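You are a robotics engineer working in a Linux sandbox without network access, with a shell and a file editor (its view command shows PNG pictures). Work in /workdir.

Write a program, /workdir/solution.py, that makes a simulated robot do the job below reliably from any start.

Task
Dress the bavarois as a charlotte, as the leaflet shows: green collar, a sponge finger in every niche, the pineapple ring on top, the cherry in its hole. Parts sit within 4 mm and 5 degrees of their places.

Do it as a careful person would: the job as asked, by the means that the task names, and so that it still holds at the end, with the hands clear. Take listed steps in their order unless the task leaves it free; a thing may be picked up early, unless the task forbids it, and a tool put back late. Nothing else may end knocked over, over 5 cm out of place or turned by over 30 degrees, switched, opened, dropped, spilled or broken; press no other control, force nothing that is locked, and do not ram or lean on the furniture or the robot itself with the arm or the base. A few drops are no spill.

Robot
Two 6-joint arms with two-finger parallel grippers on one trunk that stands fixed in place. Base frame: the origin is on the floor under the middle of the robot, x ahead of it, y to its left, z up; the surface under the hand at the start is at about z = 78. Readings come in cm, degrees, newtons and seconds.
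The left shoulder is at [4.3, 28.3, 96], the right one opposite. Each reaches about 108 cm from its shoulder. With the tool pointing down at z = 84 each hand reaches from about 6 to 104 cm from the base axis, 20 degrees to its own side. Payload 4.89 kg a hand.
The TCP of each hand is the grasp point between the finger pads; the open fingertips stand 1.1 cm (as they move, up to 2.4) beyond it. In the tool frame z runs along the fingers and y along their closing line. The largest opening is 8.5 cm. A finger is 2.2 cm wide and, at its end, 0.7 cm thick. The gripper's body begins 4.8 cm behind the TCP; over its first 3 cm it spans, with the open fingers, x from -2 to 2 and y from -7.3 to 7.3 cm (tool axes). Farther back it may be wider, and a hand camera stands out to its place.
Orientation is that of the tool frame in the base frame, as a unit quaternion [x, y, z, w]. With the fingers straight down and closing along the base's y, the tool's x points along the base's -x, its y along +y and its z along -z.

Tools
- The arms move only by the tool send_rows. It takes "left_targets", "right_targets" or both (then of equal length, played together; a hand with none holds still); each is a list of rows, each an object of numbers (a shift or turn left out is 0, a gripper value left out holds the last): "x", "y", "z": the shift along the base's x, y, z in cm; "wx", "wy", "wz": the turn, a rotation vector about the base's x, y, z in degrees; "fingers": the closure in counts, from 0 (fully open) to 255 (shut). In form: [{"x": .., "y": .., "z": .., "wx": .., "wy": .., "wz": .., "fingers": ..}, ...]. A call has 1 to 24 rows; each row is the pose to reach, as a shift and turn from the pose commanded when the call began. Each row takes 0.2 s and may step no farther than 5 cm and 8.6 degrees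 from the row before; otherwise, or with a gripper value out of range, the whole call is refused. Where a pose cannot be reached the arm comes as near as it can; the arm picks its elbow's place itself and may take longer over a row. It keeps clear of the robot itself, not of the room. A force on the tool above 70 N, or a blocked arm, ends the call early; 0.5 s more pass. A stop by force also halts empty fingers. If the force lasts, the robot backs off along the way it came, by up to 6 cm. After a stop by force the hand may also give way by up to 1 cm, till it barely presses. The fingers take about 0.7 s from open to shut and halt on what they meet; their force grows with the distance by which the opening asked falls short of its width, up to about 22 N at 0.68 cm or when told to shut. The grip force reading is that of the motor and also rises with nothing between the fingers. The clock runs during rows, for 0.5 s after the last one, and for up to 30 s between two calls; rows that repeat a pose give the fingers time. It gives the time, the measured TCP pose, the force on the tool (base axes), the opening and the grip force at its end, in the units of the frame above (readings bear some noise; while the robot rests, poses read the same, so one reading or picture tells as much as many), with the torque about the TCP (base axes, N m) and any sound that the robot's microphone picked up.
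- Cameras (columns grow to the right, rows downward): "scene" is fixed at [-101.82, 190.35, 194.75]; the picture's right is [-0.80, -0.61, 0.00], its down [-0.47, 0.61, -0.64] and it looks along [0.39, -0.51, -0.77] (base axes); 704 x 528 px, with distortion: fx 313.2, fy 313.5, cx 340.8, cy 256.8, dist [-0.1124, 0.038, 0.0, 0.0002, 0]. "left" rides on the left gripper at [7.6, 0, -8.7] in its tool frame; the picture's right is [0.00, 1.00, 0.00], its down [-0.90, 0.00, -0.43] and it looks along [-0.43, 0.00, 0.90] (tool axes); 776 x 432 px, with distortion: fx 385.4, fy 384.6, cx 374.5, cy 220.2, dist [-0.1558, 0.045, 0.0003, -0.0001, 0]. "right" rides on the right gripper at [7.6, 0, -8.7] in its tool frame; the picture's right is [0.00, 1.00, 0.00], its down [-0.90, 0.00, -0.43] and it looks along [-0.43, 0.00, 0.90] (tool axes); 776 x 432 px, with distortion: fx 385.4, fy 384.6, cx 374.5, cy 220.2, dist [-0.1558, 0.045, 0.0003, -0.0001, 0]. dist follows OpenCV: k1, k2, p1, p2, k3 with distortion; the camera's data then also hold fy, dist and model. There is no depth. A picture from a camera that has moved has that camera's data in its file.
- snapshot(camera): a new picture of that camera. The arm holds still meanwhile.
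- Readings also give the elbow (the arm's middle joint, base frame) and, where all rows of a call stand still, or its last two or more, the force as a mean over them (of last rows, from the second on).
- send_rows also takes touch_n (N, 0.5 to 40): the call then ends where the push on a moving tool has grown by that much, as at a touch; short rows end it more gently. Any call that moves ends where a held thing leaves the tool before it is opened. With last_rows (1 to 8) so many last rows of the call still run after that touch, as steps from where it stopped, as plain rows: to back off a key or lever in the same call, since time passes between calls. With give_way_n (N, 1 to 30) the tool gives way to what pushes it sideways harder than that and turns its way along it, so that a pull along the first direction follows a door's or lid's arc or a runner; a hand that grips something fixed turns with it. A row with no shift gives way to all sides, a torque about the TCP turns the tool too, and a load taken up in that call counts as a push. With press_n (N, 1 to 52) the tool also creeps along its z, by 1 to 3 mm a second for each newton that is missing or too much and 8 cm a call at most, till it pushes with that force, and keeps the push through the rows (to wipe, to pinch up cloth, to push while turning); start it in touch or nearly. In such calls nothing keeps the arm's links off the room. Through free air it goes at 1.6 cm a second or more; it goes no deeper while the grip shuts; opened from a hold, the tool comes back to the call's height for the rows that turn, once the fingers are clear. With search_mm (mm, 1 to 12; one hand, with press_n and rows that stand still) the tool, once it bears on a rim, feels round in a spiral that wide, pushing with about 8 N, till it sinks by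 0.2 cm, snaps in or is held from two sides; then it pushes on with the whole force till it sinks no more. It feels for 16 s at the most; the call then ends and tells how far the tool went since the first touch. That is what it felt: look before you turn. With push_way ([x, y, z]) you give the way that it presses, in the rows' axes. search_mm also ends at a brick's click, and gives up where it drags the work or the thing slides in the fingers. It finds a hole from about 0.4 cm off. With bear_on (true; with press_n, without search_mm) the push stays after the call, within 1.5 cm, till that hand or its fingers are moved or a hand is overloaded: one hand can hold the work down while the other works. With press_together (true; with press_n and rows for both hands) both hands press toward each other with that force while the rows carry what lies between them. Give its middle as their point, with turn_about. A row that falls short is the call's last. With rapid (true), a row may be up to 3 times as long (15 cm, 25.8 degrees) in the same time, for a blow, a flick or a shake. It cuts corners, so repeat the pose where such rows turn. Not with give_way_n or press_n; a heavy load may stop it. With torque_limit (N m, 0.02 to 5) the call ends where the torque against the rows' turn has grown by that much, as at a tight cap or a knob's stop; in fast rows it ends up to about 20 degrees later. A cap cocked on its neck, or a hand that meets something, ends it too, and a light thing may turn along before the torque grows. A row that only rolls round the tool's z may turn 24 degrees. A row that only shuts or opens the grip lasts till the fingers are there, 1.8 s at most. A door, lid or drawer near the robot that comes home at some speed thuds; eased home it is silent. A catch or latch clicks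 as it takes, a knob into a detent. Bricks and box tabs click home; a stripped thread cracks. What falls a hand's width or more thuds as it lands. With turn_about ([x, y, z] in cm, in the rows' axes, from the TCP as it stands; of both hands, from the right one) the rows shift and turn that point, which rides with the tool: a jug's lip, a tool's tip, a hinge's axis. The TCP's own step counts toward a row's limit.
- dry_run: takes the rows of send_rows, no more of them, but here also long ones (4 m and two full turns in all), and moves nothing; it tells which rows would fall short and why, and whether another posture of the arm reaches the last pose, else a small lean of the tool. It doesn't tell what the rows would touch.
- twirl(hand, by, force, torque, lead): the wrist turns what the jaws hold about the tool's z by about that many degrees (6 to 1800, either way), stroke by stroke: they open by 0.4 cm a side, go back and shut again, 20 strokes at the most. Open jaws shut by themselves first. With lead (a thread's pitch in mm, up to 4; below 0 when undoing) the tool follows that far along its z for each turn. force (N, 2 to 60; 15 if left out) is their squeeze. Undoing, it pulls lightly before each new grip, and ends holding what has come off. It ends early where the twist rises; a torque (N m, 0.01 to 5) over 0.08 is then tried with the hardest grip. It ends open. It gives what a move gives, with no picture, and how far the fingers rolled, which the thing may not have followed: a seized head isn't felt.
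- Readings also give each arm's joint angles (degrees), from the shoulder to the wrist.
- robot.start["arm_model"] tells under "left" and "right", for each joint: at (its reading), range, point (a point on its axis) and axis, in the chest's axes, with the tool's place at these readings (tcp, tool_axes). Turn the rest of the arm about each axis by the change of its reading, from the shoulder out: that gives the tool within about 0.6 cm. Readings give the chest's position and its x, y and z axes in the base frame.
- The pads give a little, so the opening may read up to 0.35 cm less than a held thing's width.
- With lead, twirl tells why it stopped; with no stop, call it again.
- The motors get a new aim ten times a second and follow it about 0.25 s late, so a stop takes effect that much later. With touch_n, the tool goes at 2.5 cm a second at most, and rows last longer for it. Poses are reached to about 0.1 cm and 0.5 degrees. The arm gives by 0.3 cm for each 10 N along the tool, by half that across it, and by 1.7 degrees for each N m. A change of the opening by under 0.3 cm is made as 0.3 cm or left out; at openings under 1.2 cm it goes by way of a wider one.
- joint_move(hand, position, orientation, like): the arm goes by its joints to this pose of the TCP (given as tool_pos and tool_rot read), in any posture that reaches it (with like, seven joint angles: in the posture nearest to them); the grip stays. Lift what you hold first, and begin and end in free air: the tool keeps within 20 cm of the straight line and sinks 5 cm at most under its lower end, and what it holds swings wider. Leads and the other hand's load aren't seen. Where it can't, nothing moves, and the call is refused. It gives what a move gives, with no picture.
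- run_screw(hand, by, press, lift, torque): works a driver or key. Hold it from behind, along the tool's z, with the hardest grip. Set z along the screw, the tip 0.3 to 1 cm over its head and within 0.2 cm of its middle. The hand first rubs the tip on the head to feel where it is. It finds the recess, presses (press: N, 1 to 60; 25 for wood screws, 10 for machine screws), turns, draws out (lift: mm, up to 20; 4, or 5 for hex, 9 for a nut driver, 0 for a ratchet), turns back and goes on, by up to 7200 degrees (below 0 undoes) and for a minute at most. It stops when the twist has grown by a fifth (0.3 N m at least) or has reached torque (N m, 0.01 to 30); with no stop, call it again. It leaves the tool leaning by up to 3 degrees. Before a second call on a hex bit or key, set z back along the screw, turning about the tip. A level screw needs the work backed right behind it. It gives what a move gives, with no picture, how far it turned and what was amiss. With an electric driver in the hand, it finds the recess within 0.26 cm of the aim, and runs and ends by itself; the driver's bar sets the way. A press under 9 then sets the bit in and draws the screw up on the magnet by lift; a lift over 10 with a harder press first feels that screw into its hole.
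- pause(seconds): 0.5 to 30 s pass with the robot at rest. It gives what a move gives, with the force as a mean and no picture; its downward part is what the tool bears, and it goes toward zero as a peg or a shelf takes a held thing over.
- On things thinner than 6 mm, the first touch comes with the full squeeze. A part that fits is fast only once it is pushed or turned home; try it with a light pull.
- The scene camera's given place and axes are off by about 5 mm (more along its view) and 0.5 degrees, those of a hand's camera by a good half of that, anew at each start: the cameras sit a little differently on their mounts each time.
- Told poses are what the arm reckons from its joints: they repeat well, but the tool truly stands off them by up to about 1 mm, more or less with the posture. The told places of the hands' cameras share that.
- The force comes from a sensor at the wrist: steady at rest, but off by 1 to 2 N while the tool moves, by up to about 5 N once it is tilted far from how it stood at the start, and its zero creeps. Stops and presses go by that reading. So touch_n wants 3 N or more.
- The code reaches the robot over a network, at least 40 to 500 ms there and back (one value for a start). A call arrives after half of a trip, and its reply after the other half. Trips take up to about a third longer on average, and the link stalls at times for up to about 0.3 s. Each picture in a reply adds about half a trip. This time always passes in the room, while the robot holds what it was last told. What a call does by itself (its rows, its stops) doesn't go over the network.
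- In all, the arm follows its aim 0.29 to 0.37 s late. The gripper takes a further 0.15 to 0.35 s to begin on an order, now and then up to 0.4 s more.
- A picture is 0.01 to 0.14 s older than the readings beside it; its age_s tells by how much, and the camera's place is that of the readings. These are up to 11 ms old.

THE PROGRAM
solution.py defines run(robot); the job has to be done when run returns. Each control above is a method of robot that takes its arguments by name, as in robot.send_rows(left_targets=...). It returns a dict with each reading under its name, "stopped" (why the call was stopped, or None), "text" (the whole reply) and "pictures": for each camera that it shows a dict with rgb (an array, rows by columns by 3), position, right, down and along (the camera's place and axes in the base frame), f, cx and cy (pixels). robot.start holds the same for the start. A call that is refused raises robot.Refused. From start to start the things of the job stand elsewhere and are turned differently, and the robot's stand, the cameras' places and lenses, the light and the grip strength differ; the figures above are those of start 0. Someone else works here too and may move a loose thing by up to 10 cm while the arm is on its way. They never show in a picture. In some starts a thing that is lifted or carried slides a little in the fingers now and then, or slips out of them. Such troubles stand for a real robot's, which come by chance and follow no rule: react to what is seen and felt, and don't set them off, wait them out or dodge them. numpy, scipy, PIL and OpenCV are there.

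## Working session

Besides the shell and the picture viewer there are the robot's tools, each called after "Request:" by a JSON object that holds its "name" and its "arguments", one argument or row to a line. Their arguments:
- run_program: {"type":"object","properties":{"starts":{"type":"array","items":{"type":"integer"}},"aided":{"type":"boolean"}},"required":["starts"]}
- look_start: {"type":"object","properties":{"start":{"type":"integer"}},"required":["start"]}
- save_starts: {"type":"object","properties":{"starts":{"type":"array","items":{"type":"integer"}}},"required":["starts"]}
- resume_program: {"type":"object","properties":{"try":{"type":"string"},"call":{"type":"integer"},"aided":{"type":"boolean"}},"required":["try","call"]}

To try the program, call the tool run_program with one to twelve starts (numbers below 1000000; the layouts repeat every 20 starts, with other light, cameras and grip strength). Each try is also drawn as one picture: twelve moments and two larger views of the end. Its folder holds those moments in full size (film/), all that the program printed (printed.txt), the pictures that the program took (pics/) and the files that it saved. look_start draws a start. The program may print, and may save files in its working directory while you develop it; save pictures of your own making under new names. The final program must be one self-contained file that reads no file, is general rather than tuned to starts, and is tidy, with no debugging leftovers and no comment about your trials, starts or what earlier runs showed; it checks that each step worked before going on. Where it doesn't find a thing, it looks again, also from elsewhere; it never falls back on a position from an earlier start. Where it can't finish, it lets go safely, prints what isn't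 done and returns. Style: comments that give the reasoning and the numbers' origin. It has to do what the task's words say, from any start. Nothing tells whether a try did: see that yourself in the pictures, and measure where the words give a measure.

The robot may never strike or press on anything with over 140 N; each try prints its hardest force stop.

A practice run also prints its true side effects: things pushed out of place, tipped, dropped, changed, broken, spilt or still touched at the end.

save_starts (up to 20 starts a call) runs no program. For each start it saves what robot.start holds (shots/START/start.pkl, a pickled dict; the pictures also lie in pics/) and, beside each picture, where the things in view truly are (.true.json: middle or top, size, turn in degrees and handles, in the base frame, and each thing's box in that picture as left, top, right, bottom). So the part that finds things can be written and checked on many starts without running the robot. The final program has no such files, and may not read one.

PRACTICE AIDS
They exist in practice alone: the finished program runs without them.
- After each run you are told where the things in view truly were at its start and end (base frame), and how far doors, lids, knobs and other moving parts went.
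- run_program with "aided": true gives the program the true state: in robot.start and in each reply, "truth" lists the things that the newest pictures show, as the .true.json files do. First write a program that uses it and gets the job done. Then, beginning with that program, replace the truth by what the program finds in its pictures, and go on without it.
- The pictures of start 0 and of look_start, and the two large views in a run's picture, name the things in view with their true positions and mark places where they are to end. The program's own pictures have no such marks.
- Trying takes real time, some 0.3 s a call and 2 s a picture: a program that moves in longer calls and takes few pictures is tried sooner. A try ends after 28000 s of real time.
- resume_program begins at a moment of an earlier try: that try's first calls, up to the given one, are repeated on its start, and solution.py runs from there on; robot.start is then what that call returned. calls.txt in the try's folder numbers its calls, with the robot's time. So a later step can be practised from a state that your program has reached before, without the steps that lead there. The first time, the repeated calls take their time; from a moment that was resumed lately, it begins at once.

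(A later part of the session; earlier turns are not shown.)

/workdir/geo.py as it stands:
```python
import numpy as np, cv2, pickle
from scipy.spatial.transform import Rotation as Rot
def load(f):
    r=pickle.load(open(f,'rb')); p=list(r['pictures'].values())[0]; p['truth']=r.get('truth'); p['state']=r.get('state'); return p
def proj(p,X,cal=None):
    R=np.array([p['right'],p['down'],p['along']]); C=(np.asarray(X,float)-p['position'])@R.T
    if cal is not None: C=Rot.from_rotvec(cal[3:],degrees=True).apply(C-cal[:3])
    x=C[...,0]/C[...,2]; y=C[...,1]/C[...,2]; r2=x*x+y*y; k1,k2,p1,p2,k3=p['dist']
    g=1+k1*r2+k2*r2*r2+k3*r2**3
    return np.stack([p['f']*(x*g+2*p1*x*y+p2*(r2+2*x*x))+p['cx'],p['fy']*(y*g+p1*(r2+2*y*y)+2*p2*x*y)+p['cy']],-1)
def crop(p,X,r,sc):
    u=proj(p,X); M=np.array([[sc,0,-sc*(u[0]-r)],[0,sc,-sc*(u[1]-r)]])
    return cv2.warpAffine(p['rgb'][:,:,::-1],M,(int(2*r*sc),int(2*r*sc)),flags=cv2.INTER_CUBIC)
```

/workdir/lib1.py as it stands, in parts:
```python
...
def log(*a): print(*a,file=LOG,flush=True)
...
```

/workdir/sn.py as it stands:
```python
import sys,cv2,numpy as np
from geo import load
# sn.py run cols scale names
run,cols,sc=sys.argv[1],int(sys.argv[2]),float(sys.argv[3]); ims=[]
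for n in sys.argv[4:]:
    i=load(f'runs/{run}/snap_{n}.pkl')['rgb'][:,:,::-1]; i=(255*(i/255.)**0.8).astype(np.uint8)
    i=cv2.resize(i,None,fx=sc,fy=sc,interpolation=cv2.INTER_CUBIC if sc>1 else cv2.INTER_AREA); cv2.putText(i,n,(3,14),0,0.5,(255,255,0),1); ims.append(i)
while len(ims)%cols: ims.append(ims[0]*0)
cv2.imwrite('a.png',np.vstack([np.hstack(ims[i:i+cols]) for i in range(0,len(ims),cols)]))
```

```bash
cd /workdir && grep -n "##" runs/004_start1/log.txt | cut -c1-170 | sed -n 1,32p; python - <<'E'
import json
print(json.load(open('shots/9/pics/000_right.true.json'))['things'][:12])
E
```

```text
[{'name': 'bavarois dish', 'centre': [63.5, -1.5, 81.4], 'size': [18.0, 18.0, 6.9], 'yaw': -90.0, 'tilt': 0, 'foot_top_z': [78.0, 84.9], 'box': [365, 118, 531, 275]}, {'name': 'sponge finger', 'centre': [56.7, 31.6, 83.0], 'size': [2.6, 1.2, 8.5], 'yaw': -91.0, 'tilt': 0, 'foot_top_z': [78.8, 87.3], 'box': [745, 147, 781, 164]}, {'name': 'sponge finger', 'centre': [56.6, 27.0, 83.0], 'size': [2.6, 1.2, 8.5], 'yaw': -91.0, 'tilt': 0, 'foot_top_z': [78.8, 87.3], 'box': [707, 145, 782, 174]}, {'name': 'sponge finger', 'centre': [56.5, 22.4, 83.0], 'size': [2.6, 1.2, 8.5], 'yaw': -91.0, 'tilt': 0, 'foot_top_z': [78.8, 87.3], 'box': [670, 142, 738, 173]}, {'name': 'sponge finger', 'centre': [56.5, 17.8, 83.0], 'size': [2.6, 1.2, 8.5], 'yaw': -91.0, 'tilt': 0, 'foot_top_z': [78.8, 87.3], 'box': [630, 140, 694, 171]}, {'name': 'sponge finger', 'centre': [56.4, 13.2, 83.0], 'size': [2.6, 1.2, 8.5], 'yaw': -91.0, 'tilt': 0, 'foot_top_z': [78.8, 87.3], 'box': [589, 137, 649, 169]}, {'name': 'sponge finger', 'centre': [62.3, 31.5, 83.0], 'size': [2.6, 1.2, 8.5], 'yaw': -91.0, 'tilt': 0, 'foot_top_z': [78.8, 87.3], 'box': [724, 195, 782, 229]}, {'name': 'sponge finger', 'centre':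 [62.2, 26.9, 83.0], 'size': [2.6, 1.2, 8.5], 'yaw': -91.0, 'tilt': 0, 'foot_top_z': [78.8, 87.3], 'box': [689, 194, 755, 228]}, {'name': 'sponge finger', 'centre': [62.1, 22.3, 83.0], 'size': [2.6, 1.2, 8.5], 'yaw': -91.0, 'tilt': 0, 'foot_top_z': [78.8, 87.3], 'box': [654, 193, 715, 228]}, {'name': 'sponge finger', 'centre': [62.1, 17.7, 83.0], 'size': [2.6, 1.2, 8.5], 'yaw': -91.0, 'tilt': 0, 'foot_top_z': [78.8, 87.3], 'box': [617, 192, 675, 228]}, {'name': 'sponge finger', 'centre': [62.0, 13.1, 83.0], 'size': [2.6, 1.2, 8.5], 'yaw': -91.0, 'tilt': 0, 'foot_top_z': [78.8, 87.3], 'box': [578, 191, 632, 227]}, {'name': 'green collar', 'centre': [62.0, -38.2, 80.1], 'size': [14.1, 14.1, 2.2], 'yaw': 130.0, 'tilt': 0, 'foot_top_z': [79.0, 81.2], 'box': [44, 127, 177, 259]}]
```

```bash
cd /workdir && ls runs/004_start1 | tr '\n' ' '; echo; cut -c1-200 runs/004_start1/printed.txt | head -90 | grep -v "^go [lr] .*w None" | head -50; tail -5 runs/004_start1/calls.txt
```

```text
calls.txt film film.png log.txt pics printed.txt snap_c0.pkl snap_c1.pkl snap_c2.pkl snap_c3.pkl snap_c4.pkl snap_c5.pkl snap_f00.pkl snap_f01.pkl snap_f02.pkl snap_f03.pkl snap_f04.pkl snap_f05.pkl snap_f10.pkl snap_f11.pkl snap_f12.pkl snap_f13.pkl snap_f14.pkl snap_f15.pkl snap_f20.pkl snap_f21.pkl snap_f22.pkl snap_f23.pkl snap_f24.pkl snap_f25.pkl snap_jaw0.pkl snap_jaw1.pkl snap_k0.pkl snap_k1.pkl snap_k2.pkl snap_k3.pkl snap_k4.pkl snap_r0.pkl snap_r1.pkl snap_r2.pkl snap_r3.pkl solution.py 
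110 171.2 s send_rows
111 171.3 s snapshot
112 173.1 s send_rows
113 174.8 s send_rows
114 174.8 s snapshot
```

```bash
cd /workdir && cut -c1-210 runs/004_start1/log.txt | sed -n 28,75p;  python sn.py 004_start1 2 1 f21 f22 f23 k3
```

```text
right_tool_
('green collar', [63.7, -3.0, 81.9], -37.0, 0)
go r [63.71 -9.77 84.37] err [-0.01  0.    0.  ] [0. 0. 0.] F [-0.4, -0.3, 0.0] w 0.9 1.0 0.1  
go r [63.7  -9.8  91.34] err [-0.02  0.    0.  ] [0. 0. 0.] F [0.1, 0.1, 0.0] w None 1.0 0.0  
('green collar', [63.7, -2.8, 81.9], -36.0, 0)
go r [ 62.6  -21.7   89.72] err [ 0.01 -0.05 -0.05] [ 0.3  0.  -0. ] F [0.2, -0.1, 0.0] w 8.5 8.52 0.1  
go r [ 62.6  -21.7   83.72] err [-0.03 -0.02 -0.04] [ 0.2  0.1 -0. ] F [-0.4, -0.1, -0.2] w None 8.48 0.0  
go r [ 62.6  -21.7   80.72] err [-0.03 -0.02 -0.01] [ 0.2  0.  -0. ] F [0.3, -0.2, 0.1] w None 8.48 0.0  
go r [ 62.6  -21.7   80.72] err [-0.03 -0.02 -0.02] [ 0.2  0.  -0. ] F [0.0, -0.3, 0.2] w 7.8 7.8 0.0  
go r [ 62.6  -21.7   80.72] err [-0.03 -0.01 -0.01] [ 0.2  0.  -0. ] F [-0.1, -0.1, 0.2] w 7.4 7.4 0.2  
go r [ 62.6  -21.7   80.72] err [-0.03 -0.02  0.03] [ 0.2  0.  -0. ] F [0.2, -0.6, 1.2] w 7.1 7.16 3.9  
go r [ 62.6  -21.7   80.72] err [-0.03 -0.04  0.05] [ 0.2  0.  -0. ] F [0.1, -0.6, 1.6] w 6.8 7.0 8.8  
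go r [ 62.6  -21.7   80.72] err [-0.03 -0.05  0.09] [ 0.1 -0.  -0. ] F [-0.5, -0.3, 3.3] w 6.4 6.8 15.1  
go r [ 62.6  -21.7   89.72] err [-0.02 -0.02 -0.04] [ 0.1 -0.  -0. ] F [-0.1, 0.1, -0.6] w None 6.77 15.1  
('pineapple ring', [62.6, -21.8, 88.5], -96.0, 0)
go r [63.7  -2.9  88.62] err [-0.02  0.01 -0.1 ] [ 0.   0.1 -0. ] F [0.0, -0.5, -0.2] w None 6.77 14.8  
go r [63.7  -2.9  86.32] err [ 0.04 -0.01  0.4 ] [0. 0. 0.] F [-0.3, -0.2, 0.7] w None 6.8 14.7 stopped in row 16 (right hand): the force on the tool changed by as much as was asked; the commanded pose now lies
go r [63.74 -2.91 86.72] err [0.   0.   0.01] [0. 0. 0.] F [-0.2, -0.2, 0.0] w 8.5 8.52 0.1  
go r [63.7  -2.9  93.62] err [-0.05  0.01 -0.02] [ 0.1 -0.  -0. ] F [-0.2, 0.0, 0.0] w None 8.52 0.0  
('pineapple ring', [63.8, -3.0, 85.5], -96.0, 0)
go r [ 50. -30. 100.] err [-0.09 -0.02  0.  ] [ 0.2 -0.1 -0. ] F [-0.4, -0.2, 0.0] w None 8.52 0.0  
go l [57.4 31.6 95.9] err [-0.04  0.01 -0.01] [-0.2  0.3 -0. ] F [0.7, 0.1, -0.3] w 2.4 2.31 0.0  
go l [57.4 31.6 87.9] err [-0.01 -0.01 -0.03] [-0.2  0.3  0.1] F [0.1, 0.6, 0.4] w None 2.31 0.0  
go l [57.4 31.6 87.9] err [-0.01  0.01  0.03] [-0.2  0.3  0.1] F [0.3, 0.1, 0.5] w 1.6 1.63 0.0  
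go l [57.4 31.6 87.9] err [-0.01  0.01  0.03] [-0.2  0.3  0.1] F [0.4, 0.3, 0.4] w 1.25 1.24 0.0  
go l [57.4 31.6 87.9] err [-0.01  0.01  0.03] [-0.2  0.3  0.1] F [0.0, 0.5, 0.5] w 0.9 1.21 10.8  
go l [57.4 31.6 87.9] err [-0.01  0.01  0.02] [-0.2  0.3  0.1] F [0.1, 0.6, 0.4] w 0 0.83 18.6  {'heard': 'crash'}
go l [57.4 31.6 98.4] err [-0.03 -0.01  0.01] [-0.2  0.3  0.1] F [0.2, 1.0, -0.7] w None 0.83 18.3  
('sponge finger', [57.0, 27.1, 83.0], -95.0, 0)
go l [66.83 -7.72 98.45] err [-0.05 -0.03 -0.04] [-0.2  0.1  0.3] F [0.9, 0.8, -0.2] w None 0.83 18.2  
go l [66.83 -7.72 94.65] err [-0.04 -0.02  0.  ] [-0.3  0.   0.3] F [1.2, 1.3, 0.5] w None 0.83 18.6  
('sponge finger', [61.4, 12.8, 83.0], -95.0, 0)
go l [66.83 -7.72 90.65] err [-0.04 -0.02  0.02] [-0.3  0.   0.3] F [-0.2, 1.2, 0.2] w None 0.83 17.7  
go l [66.83 -7.72 87.65] err [-0.07 -0.04  0.  ] [-0.3  0.   0.3] F [1.2, 0.6, -0.7] w None 0.83 18.4  
go l [66.83 -7.72 87.65] err [-0.07 -0.04  0.  ] [-0.3  0.   0.3] F [0.9, 0.6, -0.5] w 1.9 1.92 0.0  
go l [66.83 -7.72 97.05] err [-0.04 -0.05  0.01] [-0.4 -0.   0.2] F [0.3, 0.6, -0.9] w None 1.92 0.1  
[66.83 -7.72 83.15] -57.0 ('sponge finger', [61.4, 12.8, 83.0], -95.0, 0)
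go l [57.  27.1 95.9] err [-0.02  0.01  0.  ] [-0.3 -0.2  0.1] F [0.9, 0.9, 0.3] w 2.4 2.45 0.1  
go l [57.  27.1 87.9] err [-0.02 -0.03 -0.01] [-0.  -0.2  0.1] F [0.9, 0.7, 0.0] w None 2.45 0.1  
go l [57.  27.1 87.9] err [-0.02 -0.03 -0.02] [-0.  -0.2  0.1] F [1.1, 0.7, 0.2] w 1.6 1.63 0.1  
go l [57.  27.1 87.9] err [-0.02 -0.03 -0.02] [-0.  -0.2  0.1] F [1.0, 0.4, 0.1] w 1.1 1.21 1.5  
go l [57.  27.1 98.4] err [-0.02 -0.01  0.  ] [-0.  -0.2  0.1] F [0.6, 0.8, -0.6] w None 1.21 0.8  
('sponge finger', [57.0, 27.1, 93.6], -95.0, 0)
go l [69.07 -4.96 98.45] err [-0.07 -0.05  0.01] [-0.2  0.   0. ] F [-0.1, 1.0, -0.9] w None 1.21 1.4  
go l [69.07 -4.96 94.65] err [-0.05 -0.01 -0.06] [-0.3  0.1 -0.1] F [1.2, 0.1, 0.0] w None 1.21 1.2  
('sponge finger', [69.0, -5.0, 89.8], -21.0, 1)
go l [69.07 -4.96 90.65] err [-0.02 -0.05  3.13] [-0.3  0.1 -0.1] F [-0.5, 0.6, -1.4] w None 1.21 1.6 stopped in row 2 (left hand): the force on the tool changed by as much as was asked; the commanded pose now 
go l [69.06 -4.99 90.71] err [ 0.04 -0.03  2.57] [0. 0. 0.] F [0.9, 1.1, -0.5] w None 1.21 1.5 stopped in row 5 (left hand): the force on the tool changed by as much as was asked; the commanded pose now lies on
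```

View /workdir/a.png

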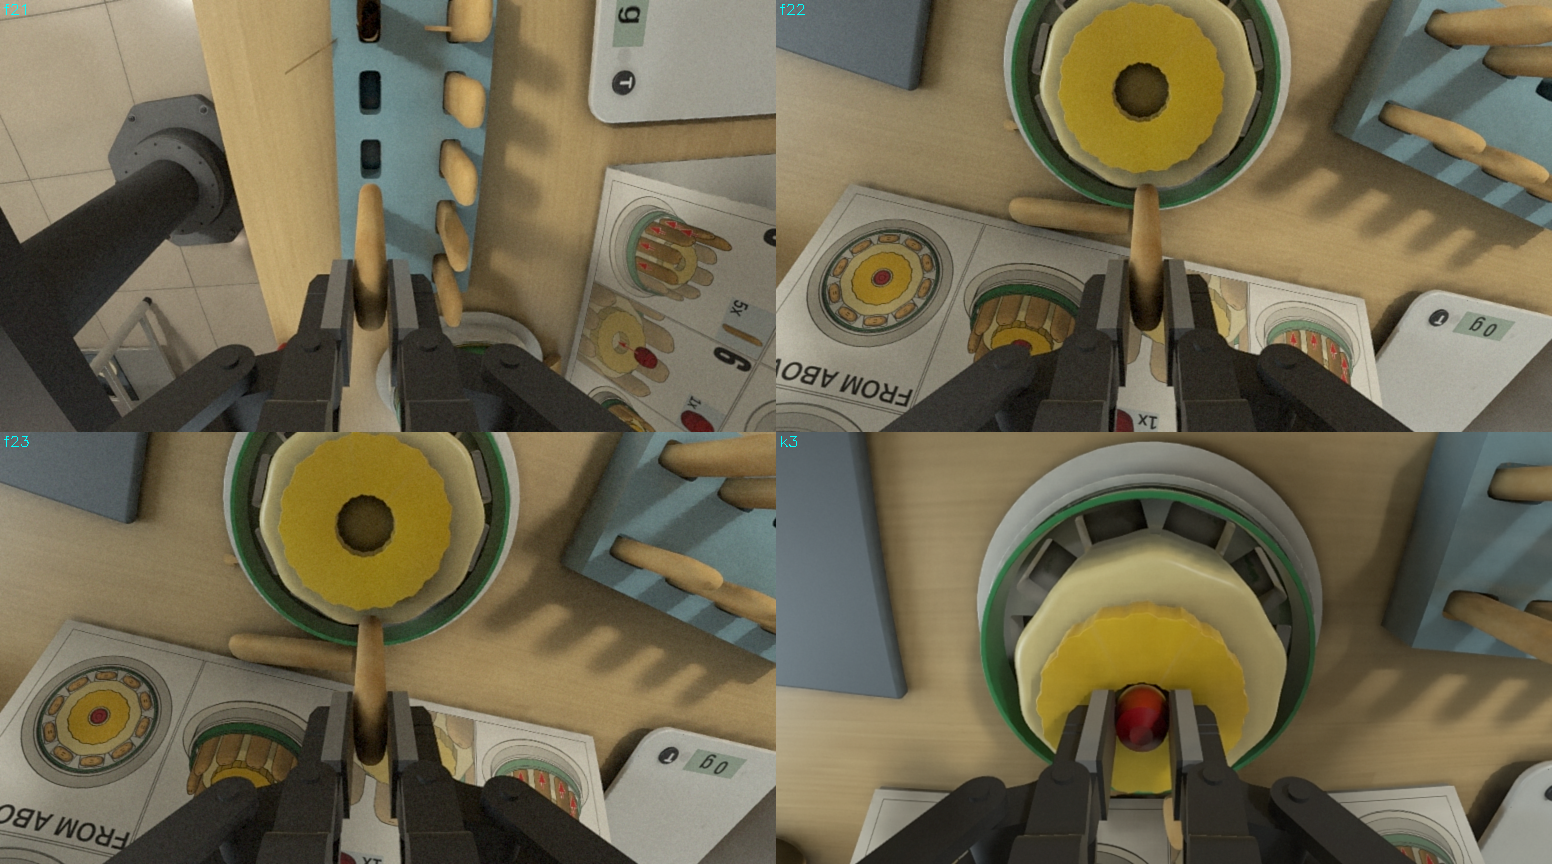

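```bash
cd /workdir && cat > col.py <<'E'
from geo import *
import json,glob
import matplotlib
E
python -c "import matplotlib" 2>&1 | tail -1
cat > col.py <<'E'
from geo import *
import json,glob
S={}
for s in range(20):
    st=pickle.load(open(f'shots/{s}/start.pkl','rb'))
    T={}
    for c in ['scene','left','right']:
        for t in json.load(open(f'shots/{s}/pics/000_{c}.true.json'))['things']: T[t['name']]=t
    for c in ('left','right'):
        p=st['pictures'][c]; im=cv2.GaussianBlur(p['rgb'].astype(np.float32),(0,0),1.0)+2
        def samp(X):
            X=np.array(X); u=proj(p,X); ok=(u[:,0]>3)&(u[:,0]<772)&(u[:,1]>3)&(u[:,1]<270)&(((X-p['position'])@np.array(p['along']))/np.linalg.norm(X-p['position'],axis=1)>0.6)
            u=u[ok].round().astype(int); 
            return np.median(im[u[:,1],u[:,0]],0) if ok.sum()>len(X)/4 else None
        a=np.linspace(0,6.28,24); circ=lambda n,r,dz:np.array(T[n]['centre'])+np.c_[r*np.cos(a),r*np.sin(a),dz+0*a]
        v={'wood':samp(circ('bavarois dish',11.5,-3.4)),'plate':samp(circ('bavarois dish',8.4,-2.5)),'cream':samp(circ('bavarois dish',3,3.5)),'ring':samp(circ('pineapple ring',2.4,0.6)),'cherry':samp(circ('cocktail cherry',0.4,0.3)),'collar':samp(circ('green collar',6.9,0))}
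        if 'garnish board' in T: v['slate']=samp(circ('garnish board',4,0.5))
        if 'biscuit holder' in T: v['holder']=samp(circ('biscuit holder',1,1.5)); 
        v['sponge']=samp(circ('sponge finger',0.2,3.5))
        for k,x in v.items():
            if x is not None:
                S.setdefault(k,[]).append([np.log(x[0]/x[1]),np.log(x[1]/x[2]),x.mean()])
                if v['wood'] is not None:
                    w=v['wood']; y=x/w; S.setdefault(k+'/wood',[]).append([np.log(y[0]/y[1]),np.log(y[1]/y[2]),y.mean()])
np.set_printoptions(precision=2,suppress=True,linewidth=200)
for k in sorted(S): a=np.array(S[k]); print(k.ljust(12),len(a),*[np.percentile(a[:,i],[0,10,50,90,100]) for i in range(3)])
p=load('runs/005_start8/snap_f22.pkl'); print({k:v for k,v in p.items() if k not in('rgb','truth','state')})
for n in ('c0','c2','f00','f02','f05','k0'):
    p=load(f'runs/005_start8/snap_{n}.pkl'); h='left' if n[0]=='f' else 'right'
    R=Rot.from_quat(p['state'][h+'_tool_rot']); print(R.inv().apply(np.array(p['position'])-p['state'][h+'_tool_pos']),R.inv().apply(p['along'])*100,R.inv().apply(p['right'])*100)
E
python col.py
```

```text
ModuleNotFoundError: No module named 'matplotlib'
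cherry       23 [1.14 1.22 1.44 1.63 1.79] [-0.17 -0.12  0.01  0.12  0.3 ] [29.21 38.56 48.18 71.13 81.11]
cherry/wood  23 [1.04 1.13 1.3  1.52 1.66] [-0.53 -0.5  -0.43 -0.16 -0.06] [0.26 0.37 0.48 0.59 0.71]
collar       19 [-1.11 -0.94 -0.73 -0.28 -0.05] [0.24 0.47 0.71 0.79 0.81] [29.34 30.42 41.92 67.47 79.75]
collar/wood  19 [-1.19 -1.11 -0.89 -0.42 -0.32] [-0.27  0.09  0.25  0.35  0.4 ] [0.31 0.37 0.48 0.69 0.86]
cream        26 [-0.03  0.    0.05  0.09  0.11] [0.22 0.28 0.39 0.44 0.47] [ 93.39 112.62 135.11 175.15 203.88]
cream/wood   26 [-0.14 -0.11 -0.1  -0.07 -0.05] [-0.04 -0.03 -0.01  0.07  0.11] [1.14 1.28 1.5  1.68 1.78]
holder       32 [-0.31 -0.27 -0.17  0.25  0.32] [-0.13 -0.02  0.07  0.43  0.59] [ 45.03  56.26  72.12  96.17 111.07]
holder/wood  32 [-0.44 -0.37 -0.31  0.08  0.2 ] [-0.48 -0.42 -0.24  0.02  0.37] [0.47 0.59 0.78 1.02 1.17]
plate        38 [-0.08 -0.06  0.    0.07  0.24] [-0.03  0.04  0.13  0.3   0.34] [ 59.77  72.88 111.11 152.12 187.09]
plate/wood   38 [-0.21 -0.19 -0.14 -0.05  0.16] [-0.38 -0.36 -0.2   0.02  0.14] [0.59 0.73 1.25 1.49 1.64]
ring         16 [0.11 0.17 0.2  0.23 0.24] [0.37 0.82 1.48 1.61 1.66] [ 81.1   89.03 111.89 139.66 169.96]
ring/wood    16 [-0.08  0.01  0.03  0.06  0.08] [-0.    0.49  1.05  1.13  1.2 ] [0.9  0.94 1.11 1.36 1.76]
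slate        14 [-0.19 -0.19 -0.15 -0.09 -0.01] [-0.15 -0.13 -0.05 -0.02  0.03] [ 55.61  61.45  72.45 102.45 168.06]
slate/wood   14 [-0.35 -0.32 -0.3  -0.28 -0.23] [-0.53 -0.52 -0.49 -0.42 -0.36] [0.68 0.75 0.85 0.98 1.2 ]
sponge       25 [0.15 0.2  0.25 0.3  0.32] [0.44 0.51 0.58 0.67 0.82] [ 49.86  60.78  90.89 113.31 133.69]
sponge/wood  25 [0.02 0.04 0.11 0.2  0.23] [0.07 0.09 0.27 0.44 0.6 ] [0.48 0.56 0.97 1.27 1.29]
wood         40 [0.05 0.07 0.13 0.19 0.27] [0.13 0.22 0.36 0.46 0.52] [ 70.33  75.56  93.49 142.97 177.87]
wood/wood    40 [0. 0. 0. 0. 0.] [0. 0. 0. 0. 0.] [1. 1. 1. 1. 1.]
{'position': array([ 66.61, -20.44, 106.35]), 'right': array([-0.96,  0.27,  0.  ]), 'down': array([0.25, 0.87, 0.43]), 'along': array([ 0.12,  0.42, -0.9 ]), 'f': 385.4, 'cx': 374.5, 'cy': 220.2, 'fy': 384.6, 'dist': array([-0.16,  0.04,  0.  , -0.  ,  0.  ]), 'model': 'radial', 'age_s': 0.027}
[ 7.58  0.07 -8.67] [-42.97  -0.06  90.3 ] [  0.06 100.     0.11]
[ 7.58  0.01 -8.69] [-43.06  -0.1   90.27] [  0.03 100.     0.12]
[ 7.68  0.11 -8.58] [-42.95   0.01  90.3 ] [  0.14 100.     0.04]
[ 7.73 -0.03 -8.59] [-43.1   -0.13  90.23] [  0.2  100.     0.25]
[ 7.75 -0.08 -8.65] [-42.96   0.11  90.31] [  0.05 100.    -0.08]
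[ 7.55  0.07 -8.62] [-43.03   0.01  90.26] [  0.02 100.    -0.  ]
```

```bash
cd /workdir && python sn.py 003_start2 2 1.15 holder1 holder2 holder4 holder6 ldish1 ldish3
```

```text
(no output)
```

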